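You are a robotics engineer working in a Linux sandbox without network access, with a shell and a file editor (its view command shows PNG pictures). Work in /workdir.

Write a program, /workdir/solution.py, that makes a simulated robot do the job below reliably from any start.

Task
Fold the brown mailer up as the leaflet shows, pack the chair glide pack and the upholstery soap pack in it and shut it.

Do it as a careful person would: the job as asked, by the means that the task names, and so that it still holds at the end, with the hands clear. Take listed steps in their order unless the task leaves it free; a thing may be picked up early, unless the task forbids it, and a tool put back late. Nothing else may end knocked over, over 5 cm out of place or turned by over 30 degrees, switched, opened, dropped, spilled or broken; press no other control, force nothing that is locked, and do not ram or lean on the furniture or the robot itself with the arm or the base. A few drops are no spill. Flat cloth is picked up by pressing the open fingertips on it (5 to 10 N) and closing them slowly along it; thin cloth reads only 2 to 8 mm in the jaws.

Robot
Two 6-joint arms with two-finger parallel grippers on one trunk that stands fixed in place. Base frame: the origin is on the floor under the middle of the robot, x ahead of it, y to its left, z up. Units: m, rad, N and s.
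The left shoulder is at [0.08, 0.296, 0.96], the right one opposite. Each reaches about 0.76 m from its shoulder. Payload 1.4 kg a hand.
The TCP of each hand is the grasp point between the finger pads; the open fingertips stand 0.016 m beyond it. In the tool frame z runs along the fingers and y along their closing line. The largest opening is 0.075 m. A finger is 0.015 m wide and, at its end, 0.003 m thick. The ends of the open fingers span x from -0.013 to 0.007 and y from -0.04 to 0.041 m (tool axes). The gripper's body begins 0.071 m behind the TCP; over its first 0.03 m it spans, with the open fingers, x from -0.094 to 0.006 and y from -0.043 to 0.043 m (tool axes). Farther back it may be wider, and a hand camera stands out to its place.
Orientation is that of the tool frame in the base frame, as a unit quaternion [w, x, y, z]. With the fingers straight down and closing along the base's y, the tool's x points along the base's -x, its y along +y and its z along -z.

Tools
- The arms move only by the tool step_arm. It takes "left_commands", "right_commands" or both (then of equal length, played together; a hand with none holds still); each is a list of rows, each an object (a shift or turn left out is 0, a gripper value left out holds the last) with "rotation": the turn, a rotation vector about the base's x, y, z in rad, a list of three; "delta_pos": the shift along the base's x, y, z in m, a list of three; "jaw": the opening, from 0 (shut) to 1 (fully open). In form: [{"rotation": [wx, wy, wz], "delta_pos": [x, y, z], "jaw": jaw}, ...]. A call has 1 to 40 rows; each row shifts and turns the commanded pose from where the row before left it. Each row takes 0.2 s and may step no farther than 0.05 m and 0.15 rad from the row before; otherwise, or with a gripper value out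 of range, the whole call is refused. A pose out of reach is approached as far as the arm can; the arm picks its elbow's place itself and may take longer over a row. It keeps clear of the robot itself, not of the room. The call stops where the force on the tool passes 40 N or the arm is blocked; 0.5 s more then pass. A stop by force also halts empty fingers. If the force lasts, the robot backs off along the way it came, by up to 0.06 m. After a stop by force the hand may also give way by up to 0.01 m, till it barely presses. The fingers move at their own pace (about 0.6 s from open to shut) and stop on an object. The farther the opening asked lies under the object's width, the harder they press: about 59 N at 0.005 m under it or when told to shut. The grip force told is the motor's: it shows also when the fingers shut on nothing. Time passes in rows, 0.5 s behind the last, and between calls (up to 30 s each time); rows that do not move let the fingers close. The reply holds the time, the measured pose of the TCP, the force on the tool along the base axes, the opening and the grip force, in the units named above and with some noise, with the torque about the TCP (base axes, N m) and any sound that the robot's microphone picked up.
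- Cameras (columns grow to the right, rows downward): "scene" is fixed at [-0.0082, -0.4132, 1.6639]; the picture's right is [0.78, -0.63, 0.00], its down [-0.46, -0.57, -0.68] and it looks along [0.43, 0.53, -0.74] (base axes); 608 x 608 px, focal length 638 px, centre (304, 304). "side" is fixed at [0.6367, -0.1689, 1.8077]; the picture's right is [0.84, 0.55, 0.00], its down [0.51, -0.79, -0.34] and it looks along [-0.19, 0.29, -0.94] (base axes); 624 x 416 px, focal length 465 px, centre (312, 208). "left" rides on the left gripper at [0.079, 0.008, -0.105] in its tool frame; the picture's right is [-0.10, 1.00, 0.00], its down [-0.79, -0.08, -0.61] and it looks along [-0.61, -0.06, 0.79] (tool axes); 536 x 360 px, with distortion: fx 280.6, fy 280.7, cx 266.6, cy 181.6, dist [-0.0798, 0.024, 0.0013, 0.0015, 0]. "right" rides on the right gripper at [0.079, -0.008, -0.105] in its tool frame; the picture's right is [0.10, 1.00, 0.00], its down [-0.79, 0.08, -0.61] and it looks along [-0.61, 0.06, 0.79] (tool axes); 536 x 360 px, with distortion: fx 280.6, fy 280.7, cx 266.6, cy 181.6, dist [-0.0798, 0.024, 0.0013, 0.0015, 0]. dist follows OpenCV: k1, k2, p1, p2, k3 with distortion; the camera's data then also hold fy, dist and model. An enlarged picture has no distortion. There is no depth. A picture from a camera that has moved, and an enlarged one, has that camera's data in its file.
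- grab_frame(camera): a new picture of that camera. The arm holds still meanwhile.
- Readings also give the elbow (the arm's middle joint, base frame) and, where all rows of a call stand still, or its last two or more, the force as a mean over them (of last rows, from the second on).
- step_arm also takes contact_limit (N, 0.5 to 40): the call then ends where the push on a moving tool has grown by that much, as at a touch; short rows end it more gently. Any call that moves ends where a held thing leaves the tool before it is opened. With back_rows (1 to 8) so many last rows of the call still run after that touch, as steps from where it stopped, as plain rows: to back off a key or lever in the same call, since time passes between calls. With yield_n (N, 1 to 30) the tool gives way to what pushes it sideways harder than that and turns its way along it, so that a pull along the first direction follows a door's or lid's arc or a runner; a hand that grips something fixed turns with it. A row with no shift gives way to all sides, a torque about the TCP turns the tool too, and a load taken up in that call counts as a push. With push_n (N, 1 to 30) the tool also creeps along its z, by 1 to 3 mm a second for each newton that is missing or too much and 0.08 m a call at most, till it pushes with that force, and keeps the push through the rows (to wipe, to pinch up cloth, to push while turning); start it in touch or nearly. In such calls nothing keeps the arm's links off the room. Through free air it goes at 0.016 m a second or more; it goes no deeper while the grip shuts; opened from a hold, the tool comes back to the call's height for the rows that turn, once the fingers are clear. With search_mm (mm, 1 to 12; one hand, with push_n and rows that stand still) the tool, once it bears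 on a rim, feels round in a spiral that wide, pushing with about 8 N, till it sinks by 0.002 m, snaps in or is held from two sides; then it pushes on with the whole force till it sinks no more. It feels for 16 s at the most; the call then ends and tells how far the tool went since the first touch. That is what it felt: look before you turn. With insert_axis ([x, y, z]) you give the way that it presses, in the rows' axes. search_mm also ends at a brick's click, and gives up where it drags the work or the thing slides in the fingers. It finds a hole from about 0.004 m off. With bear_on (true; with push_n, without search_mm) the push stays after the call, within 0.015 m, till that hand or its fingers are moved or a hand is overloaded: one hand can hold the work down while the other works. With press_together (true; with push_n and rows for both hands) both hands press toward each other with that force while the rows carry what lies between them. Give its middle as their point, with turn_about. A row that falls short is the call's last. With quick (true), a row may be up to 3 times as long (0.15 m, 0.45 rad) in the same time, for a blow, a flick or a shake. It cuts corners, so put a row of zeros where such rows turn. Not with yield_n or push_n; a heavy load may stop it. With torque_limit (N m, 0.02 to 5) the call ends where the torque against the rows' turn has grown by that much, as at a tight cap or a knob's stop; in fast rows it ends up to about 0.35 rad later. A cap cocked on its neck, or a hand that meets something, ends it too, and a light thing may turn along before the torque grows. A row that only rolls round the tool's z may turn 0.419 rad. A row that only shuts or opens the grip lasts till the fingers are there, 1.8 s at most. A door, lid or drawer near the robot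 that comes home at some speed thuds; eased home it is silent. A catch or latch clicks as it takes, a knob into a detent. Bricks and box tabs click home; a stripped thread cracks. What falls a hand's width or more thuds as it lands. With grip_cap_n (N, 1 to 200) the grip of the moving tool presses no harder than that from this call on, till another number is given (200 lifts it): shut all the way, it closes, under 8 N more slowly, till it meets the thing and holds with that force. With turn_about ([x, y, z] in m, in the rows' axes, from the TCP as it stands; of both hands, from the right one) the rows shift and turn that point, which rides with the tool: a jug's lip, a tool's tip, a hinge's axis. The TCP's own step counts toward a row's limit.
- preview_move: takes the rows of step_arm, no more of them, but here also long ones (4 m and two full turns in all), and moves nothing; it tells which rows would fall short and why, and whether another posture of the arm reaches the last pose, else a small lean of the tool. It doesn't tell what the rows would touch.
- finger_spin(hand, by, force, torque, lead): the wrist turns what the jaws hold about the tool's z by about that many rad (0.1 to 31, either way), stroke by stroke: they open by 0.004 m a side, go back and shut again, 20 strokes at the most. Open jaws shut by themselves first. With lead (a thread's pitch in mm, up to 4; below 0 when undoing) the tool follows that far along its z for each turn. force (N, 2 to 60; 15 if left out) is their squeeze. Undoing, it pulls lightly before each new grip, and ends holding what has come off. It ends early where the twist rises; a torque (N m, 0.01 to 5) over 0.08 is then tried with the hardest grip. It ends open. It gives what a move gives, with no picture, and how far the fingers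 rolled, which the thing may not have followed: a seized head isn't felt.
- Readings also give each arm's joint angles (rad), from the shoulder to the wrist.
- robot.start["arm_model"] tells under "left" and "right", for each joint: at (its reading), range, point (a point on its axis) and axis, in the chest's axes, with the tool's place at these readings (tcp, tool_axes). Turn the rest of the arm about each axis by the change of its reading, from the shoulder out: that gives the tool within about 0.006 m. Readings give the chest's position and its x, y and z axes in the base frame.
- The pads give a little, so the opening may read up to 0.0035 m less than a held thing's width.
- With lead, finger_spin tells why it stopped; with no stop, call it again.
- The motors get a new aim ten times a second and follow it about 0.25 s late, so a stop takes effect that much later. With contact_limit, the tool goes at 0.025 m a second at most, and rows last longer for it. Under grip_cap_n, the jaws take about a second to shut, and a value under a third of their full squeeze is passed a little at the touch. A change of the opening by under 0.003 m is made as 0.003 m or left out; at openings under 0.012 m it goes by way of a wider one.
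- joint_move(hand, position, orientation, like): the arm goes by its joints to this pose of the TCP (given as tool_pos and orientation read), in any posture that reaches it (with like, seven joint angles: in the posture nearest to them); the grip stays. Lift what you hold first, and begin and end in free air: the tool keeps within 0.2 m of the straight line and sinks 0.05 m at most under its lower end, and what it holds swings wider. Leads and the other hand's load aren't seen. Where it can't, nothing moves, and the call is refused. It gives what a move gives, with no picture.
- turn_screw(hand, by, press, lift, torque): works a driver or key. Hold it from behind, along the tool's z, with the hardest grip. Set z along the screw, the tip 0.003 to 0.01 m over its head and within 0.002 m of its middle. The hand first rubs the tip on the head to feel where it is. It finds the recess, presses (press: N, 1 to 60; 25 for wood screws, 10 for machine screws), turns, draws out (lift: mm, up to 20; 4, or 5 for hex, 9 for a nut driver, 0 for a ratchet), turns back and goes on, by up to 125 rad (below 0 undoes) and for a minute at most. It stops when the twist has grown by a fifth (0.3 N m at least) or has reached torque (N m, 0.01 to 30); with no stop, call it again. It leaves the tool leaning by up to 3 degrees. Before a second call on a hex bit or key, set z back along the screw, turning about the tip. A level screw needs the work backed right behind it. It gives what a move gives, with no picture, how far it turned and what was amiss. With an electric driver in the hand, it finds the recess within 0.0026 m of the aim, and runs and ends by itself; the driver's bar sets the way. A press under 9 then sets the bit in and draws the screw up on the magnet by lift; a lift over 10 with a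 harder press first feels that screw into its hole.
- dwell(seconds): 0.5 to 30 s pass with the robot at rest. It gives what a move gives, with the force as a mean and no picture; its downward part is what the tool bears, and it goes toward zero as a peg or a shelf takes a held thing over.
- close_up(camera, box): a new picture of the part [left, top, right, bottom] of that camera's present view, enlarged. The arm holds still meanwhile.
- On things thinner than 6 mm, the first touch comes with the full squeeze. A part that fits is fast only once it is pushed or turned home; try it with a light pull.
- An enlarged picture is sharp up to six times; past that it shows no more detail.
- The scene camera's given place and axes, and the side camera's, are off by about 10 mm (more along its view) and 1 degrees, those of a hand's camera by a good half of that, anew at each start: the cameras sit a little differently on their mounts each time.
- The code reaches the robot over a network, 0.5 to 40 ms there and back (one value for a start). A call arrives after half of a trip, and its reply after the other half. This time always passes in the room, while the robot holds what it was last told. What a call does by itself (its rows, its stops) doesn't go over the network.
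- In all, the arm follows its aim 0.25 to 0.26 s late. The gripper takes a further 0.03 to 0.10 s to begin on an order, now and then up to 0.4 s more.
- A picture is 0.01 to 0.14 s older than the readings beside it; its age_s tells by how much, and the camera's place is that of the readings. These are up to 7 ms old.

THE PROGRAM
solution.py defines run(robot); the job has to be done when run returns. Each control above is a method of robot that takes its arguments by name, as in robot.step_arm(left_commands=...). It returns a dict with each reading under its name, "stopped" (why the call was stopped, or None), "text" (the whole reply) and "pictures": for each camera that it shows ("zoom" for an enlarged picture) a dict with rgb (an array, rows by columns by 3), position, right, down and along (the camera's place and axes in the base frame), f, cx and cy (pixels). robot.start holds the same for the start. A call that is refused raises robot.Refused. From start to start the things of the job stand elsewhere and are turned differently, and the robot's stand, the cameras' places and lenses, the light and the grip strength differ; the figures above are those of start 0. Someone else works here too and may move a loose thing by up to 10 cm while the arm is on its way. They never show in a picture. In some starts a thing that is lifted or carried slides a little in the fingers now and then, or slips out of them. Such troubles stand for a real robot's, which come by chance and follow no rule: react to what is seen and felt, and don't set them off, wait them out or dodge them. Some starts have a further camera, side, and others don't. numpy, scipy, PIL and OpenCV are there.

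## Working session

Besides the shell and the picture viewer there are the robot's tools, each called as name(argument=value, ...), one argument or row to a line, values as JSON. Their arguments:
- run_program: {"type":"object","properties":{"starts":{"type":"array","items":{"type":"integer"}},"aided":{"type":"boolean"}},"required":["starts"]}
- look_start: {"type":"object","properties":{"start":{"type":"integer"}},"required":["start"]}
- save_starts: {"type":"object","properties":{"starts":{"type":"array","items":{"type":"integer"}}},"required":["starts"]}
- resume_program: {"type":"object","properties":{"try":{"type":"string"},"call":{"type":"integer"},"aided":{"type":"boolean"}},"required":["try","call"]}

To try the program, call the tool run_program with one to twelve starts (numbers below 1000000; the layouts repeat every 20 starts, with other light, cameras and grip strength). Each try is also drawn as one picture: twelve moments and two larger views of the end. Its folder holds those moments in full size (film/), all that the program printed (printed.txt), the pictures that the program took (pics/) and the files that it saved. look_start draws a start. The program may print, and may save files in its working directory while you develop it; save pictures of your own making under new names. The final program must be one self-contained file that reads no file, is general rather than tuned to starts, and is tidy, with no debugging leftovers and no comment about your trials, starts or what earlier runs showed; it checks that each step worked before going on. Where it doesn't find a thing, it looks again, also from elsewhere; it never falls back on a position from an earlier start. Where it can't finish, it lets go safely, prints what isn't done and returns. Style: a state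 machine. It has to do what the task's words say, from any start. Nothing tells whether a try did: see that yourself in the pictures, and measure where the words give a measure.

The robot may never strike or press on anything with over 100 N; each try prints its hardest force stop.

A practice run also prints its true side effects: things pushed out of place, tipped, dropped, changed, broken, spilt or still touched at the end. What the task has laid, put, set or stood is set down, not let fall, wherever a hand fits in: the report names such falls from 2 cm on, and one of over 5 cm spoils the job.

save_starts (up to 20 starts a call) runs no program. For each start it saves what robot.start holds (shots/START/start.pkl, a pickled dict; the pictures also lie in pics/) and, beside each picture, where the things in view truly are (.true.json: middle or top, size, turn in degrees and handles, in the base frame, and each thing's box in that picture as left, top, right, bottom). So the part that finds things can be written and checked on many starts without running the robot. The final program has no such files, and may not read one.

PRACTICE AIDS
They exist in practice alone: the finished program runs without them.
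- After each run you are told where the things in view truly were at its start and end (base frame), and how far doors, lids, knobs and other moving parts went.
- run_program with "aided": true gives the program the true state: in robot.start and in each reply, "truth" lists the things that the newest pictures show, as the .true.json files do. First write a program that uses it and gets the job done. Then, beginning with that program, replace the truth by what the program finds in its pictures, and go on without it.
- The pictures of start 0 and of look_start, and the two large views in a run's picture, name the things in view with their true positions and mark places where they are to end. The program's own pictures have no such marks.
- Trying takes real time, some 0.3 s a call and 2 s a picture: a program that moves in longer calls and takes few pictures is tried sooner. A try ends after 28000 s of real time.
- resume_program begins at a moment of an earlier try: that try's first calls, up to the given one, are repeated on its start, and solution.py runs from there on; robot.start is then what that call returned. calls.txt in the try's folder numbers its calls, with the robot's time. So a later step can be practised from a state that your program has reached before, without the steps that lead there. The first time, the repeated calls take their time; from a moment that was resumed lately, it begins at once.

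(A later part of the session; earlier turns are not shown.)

```bash
cd /workdir/dev; cat c7_job.py
```

```text
# ------------------------------------------------------------------ the job

FRONT_END, BACK_END = -1, 1
END = {FRONT_END: "front", BACK_END: "back"}
SWIVELS = (0, 0.5, -0.5)

# The outline of the shut fingers, in millimetres from their tip.
SHUT_FINGERS = np.vstack([np.linspace(a, b, 12) * (1, s, 1) for s in (1, -1) for a, b in (
    ((7, 2, 0), (9, 8, -29)), ((-6, 2, 0), (-34, 8, -29)), ((9, 8, -29), (10, 22, -70)),
    ((-34, 8, -29), (-83, 22, -70)))])


def touching(box, name, u, v, tool, gap=0.0):
    """Where the shut fingertips are when the fingers just touch a panel's outer face, and the way into it."""
    axes = box.frame(name)[0]
    points = SHUT_FINGERS @ (axes.T @ tool).T + (u, v, 0)
    outline = PANELS[name][3].astype(np.float32)
    over = [cv2.pointPolygonTest(outline, (point[0], point[1]), False) >= 0 for point in points]
    return box.on(name, u, v, -points[over, 2].max() - gap), axes[:, 2]


def outer_pad(box, s, u, z, roll, pitch, opening):
    """The pose in which the end of the outer finger's pad is at (u, z), across a side wall."""
    return box.at(s * (u - opening / 2 * cos(roll)), 0, z + opening / 2 * sin(roll)), box.hand(s * roll, pitch)


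def tipped(box, tilt, lift):
    """The mailer with its floor tilted, standing on its front wall's edge, which rises by the angle lift."""
    axes = box.axes @ rot_x(rad(tilt))
    crease = box.at(0, -119 + 62.5 * cos(lift), 62.5 * sin(lift))
    return Mailer(crease + 0.0565 * axes[:, 1], axes, box.angles)


def carried(pose, before, after):
    """Where a hand must be that held the mailer in this pose before it was moved."""
    change = after.axes @ before.axes.T
    return after.centre + change @ (pose[0] - before.centre), change @ pose[1]


class Job(Hands):
    """The steps of the job, each with its own motions."""

    def __init__(self, robot):
        super().__init__(robot)
        self.found = self.calibrated = False
        self.locked = set()
        self.packs = [Pack("chair glide pack", (0.085, 0.05, 0.019), "red"),
                      Pack("upholstery soap pack", (0.075, 0.045, 0.018), "purple")]

    def held_creases(self):
        """The creases that the locked side walls hold, which need no measuring."""
        return [name for name in CREASES for s in self.locked
                if name in END.values() or name.startswith(NAME[s]) and "wing" not in name]

    def check(self, *moved):
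        self.look(moved, self.held_creases())

    def expect(self, angles):
        self.box = self.box.bent(angles)

    def site(self, x, beside, turned=0.0):
        """The mailer at that distance from the robot, that far left of the mat's middle and turned to the right."""
        return Mailer(vec(x, self.mat[1] + beside, self.box.centre[2]), rot_z(-rad(90 + turned)), self.box.angles)

    def far_left(self):
        """From 0 to 1: how hard it is for the right hand to reach the mat."""
        return np.interp(self.mat[1], (0.2, 0.3), (0, 1))

    def site_for(self, s):
        """Where the mailer stands while this hand works on its side."""
        if s == LEFT:
            return self.site(WORK_X, -0.08, -4 * self.far_left())
        return self.site(WORK_X, np.clip(0.2 - self.mat[1], -0.07, -0.005))

    def flat_site(self):
        """Where the flat blank has most room; with its right flap raised it can lie farther right."""
        return self.site(min(WORK_X, self.mat[0] - 0.085), -0.07 if self.box.flap(RIGHT) > 30 else -0.015)

    def lies_at(self, site, slack=1.0):
        return (np.linalg.norm(site.centre - self.box.centre) < 0.016 * np.sqrt(slack)
                and abs(wrap(site.yaw - self.box.yaw)) < 0.08 * slack)

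    def slide(self, s, site):
        """Slide the mailer to a site by the wall that this hand holds, and hold it down there."""
        path, start = self.path(s).line(force=np.zeros(3), rows=2), self.box
        grasp = path.tip, path.tool
        for f in parts(1 + int(np.linalg.norm(site.centre - start.centre) / 0.008 + abs(wrap(site.yaw - start.yaw)) / 0.05)):
            path.line(*carried(grasp, start, start.toward(site, f)), rows=1)
        self.box = Mailer(site.centre, site.axes, start.angles)
        self.go(path.wait(2).line(force=-10 * EZ, rows=2).wait(2))

    def free_hands(self):
        if self.holding:
            for s in list(self.holding):
                self.let_go(s)
            self.check()

    # Finding the blank and laying it ready

    def find(self):
        self.box = None
        for swivel in SWIVELS:
            self.stand_by(swivel)
            for camera in ("left", "right", "scene"):
                view = self.view(camera)
                blank = blank_in_view(find_blank(view, TABLE_GUESS), view)
                if blank is not None:
                    self.box = Mailer(vec(*blank.centre[:2], TABLE_GUESS), rot_z(blank.yaw))
                    self.sight_blank(3)
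                    self.found = True
                    return
        raise Unfinished("the mailer was not found")

    def centred(self):
        return self.lies_at(self.flat_site())

    def centre(self):
        """Slide the blank to its site under the fingertips: of both hands, or of the left one past a raised flap."""
        start, goal = self.box, self.flat_site()
        spots = {s: [(s * 122, 0), (s * 114, 86), (s * 104, 185)] for s in self.arms}
        if start.flap(RIGHT) > 30:
            spots = {LEFT: [(0, 52)]}

        def pose(s, choice, box, height=3):
            spot, lean = choice
            return box.at(*spot, height), leaning_home(self.arms[s], start.toward(goal, 0.5).at(*spot, 0), lean)

        chosen = {s: easiest(self.arms[s], [(spot, lean) for lean in (12, 24, 36) for spot in spots[s]],
                             lambda choice: [pose(s, choice, box, height) for box in (start, goal) for height in (3, 70)])
                  for s in spots}
        self.fly(*(self.path(s).grip(0).travel(*pose(s, chosen[s], start, 70)) for s in chosen))
        paths = {s: self.path(s).line(*pose(s, chosen[s], start, 15), rows=4).line(*pose(s, chosen[s], start), rows=3)
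                 .line(force=-6 * EZ, rows=3) for s in chosen}
        ends = {s: pose(s, chosen[s], goal)[0] for s in chosen}
        for s, path in paths.items():
            path.line(force=-6 * EZ + 3 * (ends[s] - path.tip) / max(np.linalg.norm(ends[s] - path.tip), 0.005), rows=2)
            for f in parts(14):
                path.line(*pose(s, chosen[s], start.toward(goal, f)), rows=1)
        self.box = goal
        self.go(*(path.wait(2) for path in paths.values()))
        lags = {s: (ends[s] - self.arms[s].tip()[0]) * (1, 1, 0) for s in chosen}
        self.go(*(self.path(s).line(ends[s] + lags[s], rows=3).wait(2).line(ends[s], force=-6 * EZ, rows=1)
                  .line(force=np.zeros(3), rows=2).line(ends[s] + 0.07 * EZ, rows=4) for s in chosen))
        self.look(fixed=CREASES)

    def calibrate_fully(self):
        self.stand_by()
        self.sight_blank(8)
        sighted = self.box
        self.look(fixed=CREASES)
        self.calibrated = np.linalg.norm(self.box.centre - sighted.centre) < 0.005

    # Folding

    def raise_flap(self, s):
        """Lift the edge of an inner wall off the mat and crease it, so that it can be taken hold of."""
        box = self.box
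        self.press(-s, -s * 30, 10)

        def pad(u, z):
            return outer_pad(box, s, u, z, 7, pitch, 45)

        def push(inward, down=0.0):
            return box.way(-s * inward, 0, -down)

        pitch = easiest(self.arms[s], (0, 10, 20, 30), lambda pitch: [
            outer_pad(box, s, u, z, 7, pitch, 45) for u, z in ((229, 0), (135, 40), (200, 100))])
        self.fly(self.path(s).grip(45).swing(*pad(229, 70)))
        path = self.path(s).line(*pad(229, 8)).wait(1)
        if box.flap(s) < 12:
            # Pushed inward at this height, the card gives way at the outer one of its two close creases.
            for u, z, inward, down, rows in ((228, 0, 0, 2.5, 4), (223, 0, 4.5, 2, 5), (223, 0, 4.5, 2, 2),
                                             (221, 20, 4.2, 0, 3), (213, 46, 4.2, 0.4, 5), (206, 54, 5.2, 1.3, 5),
                                             (198, 54, 7, 2.7, 10), (198, 54, 7, 2.7, 2), (170, 45, 2, 0, 4)):
                path.line(*pad(u, z), force=push(inward, down), rows=rows)
        else:
            path.line(*pad(228, 1))
            for angle in np.linspace(20, 100, 15):
                path.line(*pad(160 + 63 * cos(angle), 63 * sin(angle) - 20), force=push(2 * (angle < 60)), rows=1)
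        self.go(path.line(*pad(136, 36), force=push(1.5)).wait(8))
        self.go(self.backed_out(self.path(s).line(*pad(165, 42), force=push(0)).line(*pad(207, 36)), 0.1))
        self.expect({NAME[s] + " top": 55 - box.angles[NAME[s] + " inner"]})
        self.let_go(-s)
        self.check(NAME[s] + " top")

    def fold_front_and_back(self):
        """Carry the blank tilted by its left flap, crease the front wall, and swing the back wall over."""
        start = self.box
        site = self.site(WORK_X, -0.075, 9 * self.far_left())
        flap = start.flap(LEFT) + 2

        def on_flap(box, pitch, off=0.0):
            tool = box.hand(flap - 88, pitch)
            return box.at(-157 - 36 * cos(flap), 15, 1.5 + 36 * sin(flap)) - off * tool[:, 2], tool

        pitch = easiest(self.arms[LEFT], (-8, -2, 4, 10, 16), lambda pitch: [
            on_flap(box, pitch, off) for box in (start, site) for off in (0, 0.07)])
        self.pinch(LEFT, *on_flap(start, pitch), 38, 0.07, "flap")
        grasp = self.arms[LEFT].tip(planned=True)

        def tilt(path, box, angle, lift):
            return path.line(*carried(grasp, start, tipped(box, angle, lift)), rows=1)

        def behind_lid(floor, angle, back, v):
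            """The pose of the right hand's shut fingers behind the lid."""
            steep = angle + back
            rise, swing = np.interp(steep, (100, 150), (28, 42)), np.interp(steep, (55, 155), (15, 20))
            roll = np.interp(steep, (55, 155), (20, 70))
            tool = site.axes @ tool_axes(vec(-cos(rise) * cos(swing), cos(rise) * sin(swing), -sin(rise)),
                                         vec(0, -cos(roll), -sin(roll)))
            return floor.bent({"back": back}).on("lid", 52, v, np.interp(steep, (55, 120, 155), (-14, -7, -3))), tool

        def swing_back(first, last):
            path = self.path(RIGHT)
            for back in sweep(first, last, 14):
                path.line(*behind_lid(site, 0, back, np.interp(back, (90, 140), (205, 165))), rows=1)
            return path

        left = self.path(LEFT)
        for f in parts(12):
            tilt(left, start.toward(site, f), 30 * f, 30 * f)
        self.box = site
        self.go(left.wait(1))

        pin, tool = site.at(35, -85, 3), site.hand(20, 9, 85)
        self.go(self.come_to(RIGHT, pin - 0.025 * tool[:, 2], tool, 0, 0.055))
        left = self.path(LEFT)
        for f in parts(6):
            tilt(left, site, 30 + 10 * f, 30 - 30 * f)
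        self.go(left, self.path(RIGHT).line(pin, rows=6).line(force=-8 * EZ, rows=3).wait(1))
        left = self.path(LEFT)
        for angle in sweep(40, 55, 8):
            tilt(left, site, angle, 0)
        self.go(left.wait(2))
        self.robot.dwell(seconds=15)
        left = self.path(LEFT)
        for f in parts(5):
            tilt(left, site, 55 - f, 28 * f)
        self.go(left, self.backed_out(self.path(RIGHT).wait(2).line(force=np.zeros(3), rows=2), 0.11).wait(1))

        self.go(self.come_to(RIGHT, *behind_lid(tipped(site, 54, 28), 54, -9, 250), 0, 0.1))
        left, right = self.path(LEFT), self.path(RIGHT)
        for f in parts(16):
            angle, lift = 54 * (1 - f), 28 * max(0, 1 - 2 * f)
            tilt(left, site, angle, lift)
            right.line(*behind_lid(tipped(site, angle, lift), angle, 99 * f - 9, 250 - 45 * f), rows=1)
        self.go(left.wait(2), right.wait(2))
        self.go(swing_back(90, 157).wait(2))
        self.robot.dwell(seconds=25)
        right = swing_back(157, 80)
        self.go(right.line(right.tip - 0.09 * right.tool[:, 2]))
        self.expect({"front": 29, "back": 81})
        self.rest(RIGHT)
        self.let_go(LEFT)
        self.check("front", "back")

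    def hold_front(self, s):
        """Stand the front wall upright with this hand, slide the mailer to where the other works, and hold it."""
        if self.holding.get(s) == "front wall":
            return
        self.free_hands()

        def pose(box, angle, off=0.0):
            box = box.bent({"front": angle})
            return (box.on("front", s * 50, -84.5, THICK / 2 - off),
                    box.frame("front")[0] @ rot_x(HALF_PI) @ box.axes.T @ box.hand(s * 29, 0, s * 90))

        box, resting = self.box, self.box.angles["front"]
        angle = max(resting, min(resting + 30, 62))
        self.pinch(s, *pose(box, angle, 28 * np.tan(rad(angle - resting))), 41, 0.055, "front wall")
        path = self.path(s).line(*pose(box, angle), rows=3).line(force=-6 * EZ * (angle < 80), rows=2)
        for step in sweep(angle, 91, 6):
            path.line(*pose(box, step))
        self.go(path)
        self.expect({"front": 90})
        self.slide(s, self.site_for(-s))
        self.check()

    def push_over(self, s, name, pose, first, last, force):
        """Push a panel round with the shut fingers, hold it there till its crease has set, and let it come back."""
        def at(angle, gap=0.0):
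            angles, u, v, tool = pose(angle)
            tip, inward = touching(self.box.bent(angles), name, u, v, tool, gap)
            return tip, tool, inward

        tip, tool, _ = at(first - 4, 8)
        path = self.come_to(s, tip, tool, 0, 0.04)
        for angle in sweep(first, last, int((last - first) / 7)):
            tip, tool, inward = at(angle)
            path.line(tip, tool, force=force(angle) * inward)
        self.go(path.wait(2))
        self.robot.dwell(seconds=15)
        path, free = self.path(s), 0.65 * (last - 12) - 5
        for angle in sweep(last, free + 3, 5):
            tip, tool, inward = at(angle)
            path.line(tip, tool, force=force(last) * inward * max(0, angle - free - 15) / 60)
        self.go(self.backed_out(path.line(at(free, 6)[0]), max(0.11, path.tip[2] - self.box.centre[2] + 0.03)))

    def brace_back(self, s):
        """Press the floor with this hand so that its body keeps the loose back wall from tipping forward."""
        if not self.lies_at(self.site_for(-s), 4):
            self.hold_front(s)
        if self.holding.get(s) != "floor":
            self.free_hands()
            self.press(s, s * 30, 10, [(25, 20)])

    def fold_ear(self, s, end):
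        if end == BACK_END and not self.locked:
            self.brace_back(-s)
        else:
            self.hold_front(-s)
        name, box = f"{NAME[s]} {END[end]} ear", self.box
        back = box.angles["back"]

        def front_pose(angle):
            tool = box.hand(s * 15, np.interp(angle, (0, 70, 150), (21, 18, 12)))
< truncated lines 317-461 >
...  pivot = pack.centre - 0.04 * along
        way = [pivot + turn(rad(angle) * np.cross(along, across)) @ (first - pivot) for angle in range(0, 36, 7)]
        tool = easiest(arm, [leaning_home(arm, first, lean) for lean in (20, 26, 32, 38, 44)],
                       lambda tool: [(first - 0.012 * across + height * EZ, tool) for height in (0, 0.05)])
        self.fly(self.path(RIGHT).grip(0).travel(first - 0.012 * across + 0.05 * EZ, tool))
        path = self.path(RIGHT).line(first - 0.012 * across, speed=0.05)
        for point in way:
            path.line(point, speed=0.03)
        self.go(path.wait(2).line(way[-2]).line(path.tip + 0.06 * EZ))

    def pick(self, pack):
        """Take a pack up; give the lean of the hand that holds it."""
        arm, height = self.arms[RIGHT], self.box.centre[2]
        self.find_pack(pack)
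        for _ in range(6):
            crosswise = abs(pack.axes[:, 0] @ unit((pack.centre - arm_root(arm.hand)) * (1, 1, 0))) < 0.8
            grasp = self.grasp_for(pack, 0.025 if crosswise else 0.004)
            if grasp is None:
                self.turn_pack(pack)
                self.find_pack(pack)
                continue
            self.fly(self.path(RIGHT).grip(75).travel(grasp[0] + 0.055 * EZ, grasp[1]))
            expected = pack.centre
            if not pack.locate([self.view("right")], height, lambda point: np.linalg.norm(point - expected) < 0.15):
                self.find_pack(pack)
                continue
            grasp = self.grasp_for(pack, 0.004)
            if grasp and np.linalg.norm(pack.centre - expected) < 0.02:
                break
        else:
            raise Unfinished(f"the {pack.name} cannot be taken hold of")
        tip, tool, lean = grasp
        if np.linalg.norm(turn_of(tool @ arm.tip(planned=True)[1].T)) > 0.3:
            self.fly(self.path(RIGHT).travel(tip + 0.055 * EZ, tool))
        self.take(pack, tip, tool)
        self.go(self.path(RIGHT).line(tip + 0.055 * EZ))
        return lean

    def take(self, pack, tip, tool):
        """Lower the open fingers round a pack, shut them, and check that they hold it by its width."""
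        self.go(self.path(RIGHT).line(tip + 0.025 * EZ, tool).line(tip, speed=0.03).wait(2))
        self.go(self.path(RIGHT).grip(0, 7), grip_cap_n=30)
        self.holding[RIGHT], pack.taken_at = pack, (tip, tool)
        if abs(self.arms[RIGHT].width + 0.001 - pack.size[1]) > 0.005:
            raise Unfinished(f"the {pack.name} was missed")

    def set_down(self, pack, tip, tool):
        """Lower the held pack till it bears on the mailer's floor, and let go of it."""
        path = self.path(RIGHT).line(tip + 0.012 * EZ, tool)
        self.go(path.wait(2))
        tip = tip + np.clip(path.tip - self.arms[RIGHT].tip()[0], -0.006, 0.006) * (0.7, 0.7, 0)
        path = self.path(RIGHT).line(tip, speed=0.02).line(force=-1.5 * EZ, rows=2).wait(1)
        self.go(path.line(force=np.zeros(3), rows=1).line(path.tip + 0.001 * EZ))
        self.go(self.path(RIGHT).grip(1000 * pack.size[1] + 9, 5))
        del self.holding[RIGHT]

    def lies_inside(self, pack, u, roll):
        """Look down into the mailer and tell whether a pack lies on its floor."""
        box = self.box
        self.fly(self.path(RIGHT).line(box.at(u, -6, 105), box.hand(roll, 31), speed=0.08).grip(75, 2))
        view = self.view("right")
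        return pack.locate([view.hide(box.walls_toward(view.place))], box.centre[2] + THICK / 1000,
                           lambda point: np.all(np.abs(box.local(point)[:2]) < (85, 60)))

    def stow(self, pack, u, roll):
        """Set a pack down on the mailer's floor, clear of where the wings and the tuck flap come in."""
        self.make_room()
        box = self.box
        if pack.taken_at is None or not self.lies_inside(pack, u, roll):
            lean = self.pick(pack)
            pitch = np.clip(lean, 29, 36 - roll / 4)
            tool, z = box.hand(roll, pitch), 7 + 40 * sin(abs(lean - pitch)) + 25 * sin(roll)
            path = self.path(RIGHT).travel(box.at(225, -8, z + 85), tool)
            self.go(path.line(box.at(u, 0, z + 80), speed=0.1).wait(2))
            self.set_down(pack, box.at(u, 5, z), tool)
        pack.packed = self.lies_inside(pack, u, roll)
        corners = box.local(pack.corners())
        if pack.packed and (np.abs(corners[:, 0]).max() > 80 or corners[:, 1].min() < -51):
            skew = wrap(2 * (pack.yaw - box.yaw - HALF_PI)) / 2
            tool, z = box.hand(roll, 32), 8 + 25 * sin(roll)
            self.go(self.path(RIGHT).grip(1000 * pack.size[1] + 14, 2))
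            self.take(pack, box.at(*box.local(pack.centre)[:2] + (0, 3), z), rot_z(np.clip(skew, -0.3, 0.3)) @ tool)
            self.set_down(pack, box.at(u, 5, z), tool)
            pack.packed = self.lies_inside(pack, u, roll)
        self.fly(self.path(RIGHT).line(box.at(195, -20, 135), speed=0.12))
        self.check()

    # Shutting

    def hold_side(self, s, site=None):
        """Take a side wall between the fingers, slide the mailer to its site and hold it down."""
        if self.holding.get(s) == "side wall":
            return
        self.free_hands()
        self.pinch(s, self.box.at(s * 89.8, -17, 43), self.box.hand(s * 2, 40), 38, 0.052, "side wall", 0.006, 0.013)
        self.slide(s, site or (self.site_for(LEFT) if s == RIGHT else self.site(WORK_X, -0.08)))
        self.check()

    def fold_tuck(self):
        self.hold_side(LEFT)
        start = self.box

        def pose(tuck, lid):
            box = start.bent({"tuck": tuck, "lid": lid})
            return (box.on("tuck", 48, 259.5),
                    box.frame("tuck")[0] @ tool_axes(-vec(sin(65), cos(65), 0), vec(cos(65), -sin(65), 0)))

        tuck, lid = start.angles["tuck"], start.angles["lid"]
        self.pinch(RIGHT, *pose(tuck, lid), 52, 0.07, "tuck flap")
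        path = self.path(RIGHT)
        for f in parts(12):
            path.line(*pose(tuck + f * (105 - tuck), lid + f * (-25 - lid)))
        self.go(path.wait(2))
        self.robot.dwell(seconds=15)
        path = self.path(RIGHT)
        for f in parts(6):
            path.line(*pose(105 - 45 * f, 25 * f - 25))
        self.go(path.wait(1).grip(38, 4).line(path.tip - 0.07 * path.tool[:, 2]), may_lose=True)
        del self.holding[RIGHT]
        self.expect({"tuck": 58, "lid": 0})
        self.check("tuck")

    def fold_wing(self, s):
        self.hold_side(-s)
        name, box = NAME[s] + " wing", self.box

        def pose(angle):
            tool = box.hand(s * np.interp(angle, (0, 160), (46, 55)), np.interp(angle, (0, 90, 160), (10, 35, 50)))
            return {name: angle}, s * 121, 182, tool

        first = box.angles[name] - 4
        self.push_over(s, name, pose, first, 162, lambda angle: 2.3 * min(1, (angle - first) / 20))
        self.expect({name: 88})
        self.check(name)

    def shut(self):
        """Straddle lid and tuck flap with one hand, bring the flap in behind the front wall, and press the lid home."""
        self.free_hands()
        box, arm = self.box, self.arms[LEFT]
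        top, tool = box.at(90.5, 0, 66), box.hand(45, 15)
        path = self.come_to(RIGHT, top + 0.015 * EZ, tool, 0, 0.05)
        self.go(path.line(top, rows=4).line(force=-14 * EZ, rows=3).wait(1))
        self.holding[RIGHT] = "wall's top"

        def tool_at(pitch):
            return box.axes @ rot_x(rad(pitch)) @ box.axes.T @ box.hand(-22, 0, -90)

        def straddle(lid, tuck, down, pitch, slack):
            bent, across = box.bent({"lid": lid, "tuck": tuck}), box.way(0, cos(pitch), sin(pitch))
            front, normal = bent.on("tuck", 0, 229.5 + down, 0), bent.frame("lid")[0][:, 2]
            opening = np.clip(1000 * (bent.on("lid", 0, 0, 0) - front) @ normal / (across @ normal) + slack, 10, 72)
            return front + across * opening / 2000, tool_at(pitch), opening

        def on_lid(lid, along, opening, pitch):
            rear = box.bent({"lid": lid}).on("lid", 0, 119.4 + along, 0)
            return rear - box.way(0, cos(pitch), sin(pitch)) * opening / 2000, tool_at(pitch), opening

        def follow(offset, tip, tool, opening, back, down):
            """Go on to a pose; give the offset that makes up for how far the hand was pushed off it."""
            self.go(self.path(LEFT).grip(opening).line(tip + offset, tool, force=box.way(0, back, -down), rows=3)
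                    .wait(1), may_lose=True)
            return np.clip(offset + 0.6 * (tip - arm.tip()[0]), -0.025, 0.025)

        # Each stage: lid, tuck flap, the front finger's place on it, pitch, slack in the jaws, push back and down.
        stages = np.array([(box.angles["lid"], box.angles["tuck"], 40, 6, 20, 0, 0), (15, 76, 40, 6, 20, 0, 1.5),
                           (30, 90, 40, 5, 13, 0.5, 2.5), (42, 104, 40, 4, 1, 1, 4.5), (51, 114, 40, 4, -1, 0, 5),
                           (59, 117, 40, 9, -1, -1.2, 5), (69, 112, 36, 17, -1, -2.5, 3.5)])
        tip, tool, opening = straddle(*stages[0, :5])
        above = tip + 0.023 * EZ
        self.fly(self.path(LEFT).grip(opening).swing(above + box.way(-0.1, 0, 0), tool).line(above))
        offset = np.zeros(3)
        for before, after in zip(stages, stages[1:]):
            for stage in before + np.outer(parts(3), after - before):
                offset = follow(offset, *straddle(*stage[:5]), *stage[5:])
        offset *= 0.5
        for stage in ((71, 52, 62, 14), (73, 56, 68, 10), (76, 60, 72, 6), (81, 64, 72, 5), (86, 64, 72, 5),
                      (90, 64, 72, 5)):
            offset = follow(offset, *on_lid(*stage), -2 * (stage[0] < 80), 4)
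        self.go(self.path(LEFT).line(force=-5 * EZ, rows=2).wait(3))
        self.robot.dwell(seconds=20)
        path = self.path(LEFT).line(force=np.zeros(3), rows=2)
        self.go(path.line(path.tip + 0.09 * EZ), may_lose=True)
        self.expect({"lid": 90, "tuck": 89, "left wing": 89, "right wing": 89})
        self.let_go(RIGHT)
        self.check("lid")

    # After a step has failed

    def withdraw(self):
        """Let go of everything, setting a pack down first, and take both hands up."""
        for s, arm in self.arms.items():
            held = self.holding.pop(s, None)
            if isinstance(held, Pack) and arm.width > 0.015:
                self.put_back(*held.taken_at)
            arm.give_in()
            self.go(self.path(s).wait(3), may_lose=True)
            path = self.path(s).grip(1000 * arm.width + 20, 4)
            if path.tip[2] < TABLE_GUESS + 0.12:
                path.reachable_part(path.tip - path.tool[:, 2] * 0.11)
            self.go(path, may_lose=True)

    def put_back(self, tip, tool):
        """Set the held pack down where it was taken from."""
        path = self.path(RIGHT)
        if np.linalg.norm((path.tip - tip)[:2]) > 0.05:
            path.reachable_part(vec(*path.tip[:2], tip[2] + 0.09)).travel(tip + 0.055 * EZ, tool)
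        self.go(path.line(tip + 0.012 * EZ, tool).line(tip, speed=0.02).wait(2), may_lose=True)

    def search(self):
        """Look for the mailer from farther away, from one place after the other, and measure it anew."""
        loose = [name for name in CREASES if name not in self.held_creases() and "inner" not in name]
        for swivel in SWIVELS:
            self.stand_by(swivel)
            self.box = find_nearby(self.box, [self.view(NAME[s]) for s in self.arms])
            try:
                return self.check(*loose)
            except Unfinished as trouble:
                print(trouble)
        raise Unfinished("the mailer was lost from sight")

    def recover(self):
        self.withdraw()
        if self.calibrated:
            self.search()
        else:
            self.found = False


class State:
    """A state of the job: what is done in it, when it is over, and the state to go back to if it fails."""

    def __init__(self, name, act, is_over, back_to=None, tries=3):
        self.name, self.act, self.is_over = name, act, is_over
        self.back_to, self.tries = back_to or name, tries


def make_states(job):
    def bent(name, least):
        return lambda: job.box.angles[name] >= least

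    def flap_bent(s, least):
        return lambda: job.box.flap(s) >= least

    states = [State("find the mailer", job.find, lambda: job.found, tries=5),
              State("lay it ready", job.centre, job.centred, "find the mailer", 5),
              State("calibrate", job.calibrate_fully, lambda: job.calibrated and job.centred(), "find the mailer")]
    states += [State("raise the right flap", partial(job.raise_flap, RIGHT), flap_bent(RIGHT, 42), tries=4),
               State("make room on the left", job.centre, job.centred, tries=4),
               State("raise the left flap", partial(job.raise_flap, LEFT), flap_bent(LEFT, 42), tries=4)]
    states += [State("fold the front and back walls", job.fold_front_and_back, bent("back", 55))]
    for s in (LEFT, RIGHT):
        side = NAME[s]
        states += [State(f"fold the {side} {END[end]} ear", partial(job.fold_ear, s, end),
                         bent(f"{side} {END[end]} ear", 78)) for end in (BACK_END, FRONT_END)]
        states += [State(f"fold the {side} flap", partial(job.fold_flap, s), flap_bent(s, 88)),
                   State(f"stand the back wall up for the {side} wall", partial(job.straighten_back, s),
                         bent("back", 79)),
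                   State(f"lock the {side} wall", partial(job.roll_side, s), lambda s=s: s in job.locked,
                         f"fold the {side} back ear")]
    states += [State(f"pack the {pack.name}", partial(job.stow, pack, u, roll), lambda pack=pack: pack.packed, tries=5)
               for pack, u, roll in zip(job.packs, (-37, 27), (12, 0))]
    return states + [State("fold the left wing", partial(job.fold_wing, LEFT), bent("left wing", 78)),
                     State("fold the tuck flap", job.fold_tuck, bent("tuck", 45)),
                     State("fold the right wing", partial(job.fold_wing, RIGHT), bent("right wing", 78)),
                     State("shut the lid", job.shut, bent("lid", 84), "fold the left wing")]


def attempt(job, name, act):
    """Do something; tell whether it ran to its end."""
    try:
        act()
    except (Unfinished, job.robot.Refused) as trouble:
        print(f"{name}: {trouble}")
        return False
    return True


def work(job, states, index=0):
    """Go through the states; give those that are left undone."""
    names = [state.name for state in states]
    while index < len(states):
        state = states[index]
        if state.is_over():
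            index += 1
            continue
        if not state.tries:
            break
        state.tries -= 1
        job.enter(state, index)
        if not (attempt(job, state.name, state.act) or any(attempt(job, "recover", job.recover) for _ in range(3))):
            break
        if not state.is_over():
            index = names.index(state.back_to)
    return names[index:]
```

```bash
cd /workdir/dev; sed -n 310,465p c7_job.py
```

```text
        else:
            self.hold_front(-s)
        name, box = f"{NAME[s]} {END[end]} ear", self.box
        back = box.angles["back"]

        def front_pose(angle):
            tool = box.hand(s * 15, np.interp(angle, (0, 70, 150), (21, 18, 12)))
            return {name: angle}, s * np.interp(angle, (0, 60), (130.3, 126.3)), -90.5, tool

        def back_pose(angle):
            """The hand winds between the wing and the flap, and a loose back wall gives way to it."""
            roll, pitch, spin, loaded = (np.interp(angle, (-4, 10, 25, 45, 70, 160), values) for values in (
                (42, 40, 36, 32, 16, 18), (14, 11, 26, 32, 46, 45), (12, -8, -13, -14, -13, 0), (81, 81, 81, 81, 80, 60)))
            wall = back if self.locked else np.interp(angle - box.angles[name], (0, 10), (back, loaded))
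            return ({name: angle, "back": wall}, s * np.interp(angle, (0, 60), (130.3, 126.3)), 90.5,
                    box.hand(s * roll, pitch, s * spin))

        first = max(0, box.angles[name] - 5)
        self.push_over(s, name, back_pose if end == BACK_END else front_pose, first, 160,
                       lambda angle: 1.5 * min(1, (angle - first) / 20))
        self.expect({name: 90, "back": back if self.locked or end == FRONT_END else 65})
        if self.holding[-s] == "floor":
            self.let_go(-s)
        self.check(name, *[NAME[s] + " wing"] * (end == BACK_END))

    def fold_flap(self, s):
        self.hold_front(-s)
        top, inner, box = NAME[s] + " top", NAME[s] + " inner", self.box
        first, kink = box.flap(s), box.angles[inner]

        def pose(angle):
            return ({top: angle - kink, inner: kink}, s * 205, 0,
                    box.hand(s * np.interp(angle, (50, 100, 160), (30, 10, 8)), 25))

        self.push_over(s, inner, pose, first, 168, lambda angle: 3 * min(1, (angle - first) / 70))
        self.expect({top: 102 - kink})
        self.check(top)

    def straighten_back(self, s):
        """Nudge the lid forward till the back wall stands upright."""
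        self.hold_front(-s)
        box, tool = self.box, self.box.hand(s * 55, 22, s * 70)

        def behind(angle, gap):
            return box.bent({"back": angle}).on("lid", s * 64, 238, -gap)

        self.fly(self.path(s).swing(box.at(s * 160, 0, 200), tool))
        path = self.come_to(s, behind(box.angles["back"], 20), tool, 0, 0.05)
        for angle in np.linspace(box.angles["back"], 98, 6):
            path.line(behind(angle, 12))
        path.wait(5).line(behind(76, 16))
        self.go(path.line(path.tip - 0.06 * tool[:, 2]))
        self.expect({"back": 83})
        self.check("back")

    def roll_side(self, s):
        """Raise a side wall over its ears, roll the inner wall down inside, and squeeze till the tabs lock."""
        self.hold_front(-s)
        box, holder = self.box, self.arms[-s]

        def pad(u, z, roll, opening):
            return outer_pad(box, s, u, z, roll, 28, opening)

        under = self.come_to(s, *pad(152, 5, 45, 75), 75, 0.09)
        held, force = holder.tip(planned=True), holder.force
        tipping = self.path(-s).line(force=0.3 * force, rows=2)
        self.go(tipping.swivel(box.at(-s * 93, 0, 0), box.way(0, -s * rad(4), 0), 3).wait(2))
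        self.go(under)
        path = self.path(s).wait(2)
        for angle in sweep(15, 90, 13):
            out, reach = np.interp(angle, (15, 45), (13, 2.5)), np.interp(angle, (15, 45, 90), (57, 50, 48))
            path.line(*pad(93.3 + reach * cos(angle) + out * sin(angle), 1.5 + reach * sin(angle) - out * cos(angle),
                           45, 75), force=2 * box.way(-s * sin(angle), 0, cos(angle)))
        self.go(path.wait(2), self.path(-s).line(*held, force=force, rows=4), may_lose=True)
        path = self.path(s)
        for roll, opening in ((37, 70), (29, 64), (21, 58), (14, 54), (9, 50)):
            path.grip(opening).line(*pad(95.5, 50, roll, opening))
        path.wait(3)
        for z, opening, roll, down in ((50, 50, 7, 3), (42, 49, 6, 5), (34, 48, 5, 6), (26, 46, 4, 7),
                                       (17, 44, 3, 8), (8, 42, 2, 8)):
            path.grip(opening).line(*pad(95.5, z - opening * sin(roll), roll, opening),
                                    force=box.way(-s * 1.5, 0, -down), rows=2)
        self.go(path.wait(3), may_lose=True)
        self.heard = ""
        self.go(self.path(s).line(force=-2 * EZ, rows=2).grip(27).line(*pad(95.5, 8, 1, 27), rows=3).wait(1),
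                may_lose=True)
        self.go(self.path(s).grip(0).line(*pad(95.5, 8, 1, 10), force=np.zeros(3), rows=2).wait(6), may_lose=True)
        squeezed = self.arms[s].width
        self.go(self.path(s).wait(8), grip_cap_n=5, may_lose=True)
        self.go(self.path(s).wait(20), grip_cap_n=1, may_lose=True)
        self.go(self.path(s).grip(26, 5))
        self.go(self.backed_out(self.path(s), 0.12), grip_cap_n=FULL_GRIP, may_lose=True)
        side = NAME[s]
        self.expect({side + " outer": 89.6, side + " top": 84, side + " inner": 95.5, side + " front ear": 90,
                     side + " back ear": 90, "front": 90, "back": 89.5})
        if "click" in self.heard and squeezed < 0.012:
            self.locked.add(s)
            self.check()
        else:
            self.check(side + " outer", side + " inner", side + " top", "back")

    # Packing

    def make_room(self):
        """Stand the folded mailer where the right hand reaches into it, and let go of it."""
        far = self.far_left()
        goal = self.site(WORK_X - 0.02 * far, -0.08 - 0.03 * far, -28 * far)
        if not self.lies_at(goal):
            if LEFT in self.holding:
                self.slide(LEFT, goal)
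            else:
                self.hold_side(RIGHT, goal)
        self.free_hands()

    def find_pack(self, pack):
        """Look for a pack on the table beside the mat, from one place after the other."""
        height, arm = self.box.centre[2], self.arms[RIGHT]

        def outside(point):
            return np.any(np.abs(self.box.local(point)[:2]) > (95, 60)) and point[1] < self.mat[1] + 0.245

        for x, beside, heading in ((-0.06, -0.36, 0), (-0.06, -0.46, 0.2), (-0.08, -0.3, -0.6), (-0.12, -0.3, 0.6)):
            tip = vec(np.clip(self.mat[0] + x, 0.33, 0.47), self.mat[1] + beside, height + 0.19)
            tool = easiest(arm, [rot_z(heading) @ rot_y(-rad(lean)) @ DOWN for lean in (10, 20, 30)],
                           lambda tool: [(tip, tool)])
            self.fly(self.path(RIGHT).grip(75).travel(tip, tool).wait(1))
            if pack.locate([self.view("right")], height, outside):
                return
        self.rest(RIGHT)
        if not pack.locate([self.view(camera) for camera in ("left", "scene")], height, outside):
            raise Unfinished(f"the {pack.name} was not found")

    def grasp_for(self, pack, least_room):
        """The pose in which the hand best takes a pack by its long sides and its lean along the pack, or None."""
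        best = np.inf, None
        for lean, across, half_turn in product((32, 27, 36, 22, 39, 42, 45, 47), (0, 4, -4, 8, -8, 12, -12), (0, np.pi)):
            tool = pack.axes @ rot_z(half_turn) @ rot_x(rad(across)) @ rot_y(-rad(lean)) @ DOWN
            tip = pack.centre + EZ * (0.033 * sin(abs(across)) - 0.0025) + 0.005 * tool[:, 2] * (1, 1, 0)
            room = min(room_at(self.arms[RIGHT], tip + height * EZ, tool) for height in (0, 0.05))
            camera = self.box.local(tip + tool @ vec(0.09, 0, -0.13))
            cost = abs(lean - 32) + 2 * max(0, lean - 35) + 1.5 * abs(across) + 330 * max(0, 0.036 - room)
            if room > least_room and cost < best[0] and np.any(np.abs(camera[:2]) > (175, 100)):
                best = cost, (tip, tool, lean)
        return best[1]

    def turn_pack(self, pack):
        """Push the nearer end of a pack round, so that it points more toward the right shoulder."""
        arm = self.arms[RIGHT]
        home = (arm_root(arm.hand) - pack.centre) * (1, 1, 0)
        along, across = (axis * np.sign(axis @ home) for axis in pack.axes.T[:2])
        first = pack.centre + 0.36 * pack.size[0] * along - (pack.size[1] / 2 + 0.012) * across - 0.001 * EZ
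        pivot = pack.centre - 0.04 * along
        way = [pivot + turn(rad(angle) * np.cross(along, across)) @ (first - pivot) for angle in range(0, 36, 7)]
        tool = easiest(arm, [leaning_home(arm, first, lean) for lean in (20, 26, 32, 38, 44)],
                       lambda tool: [(first - 0.012 * across + height * EZ, tool) for height in (0, 0.05)])
        self.fly(self.path(RIGHT).grip(0).travel(first - 0.012 * across + 0.05 * EZ, tool))
```

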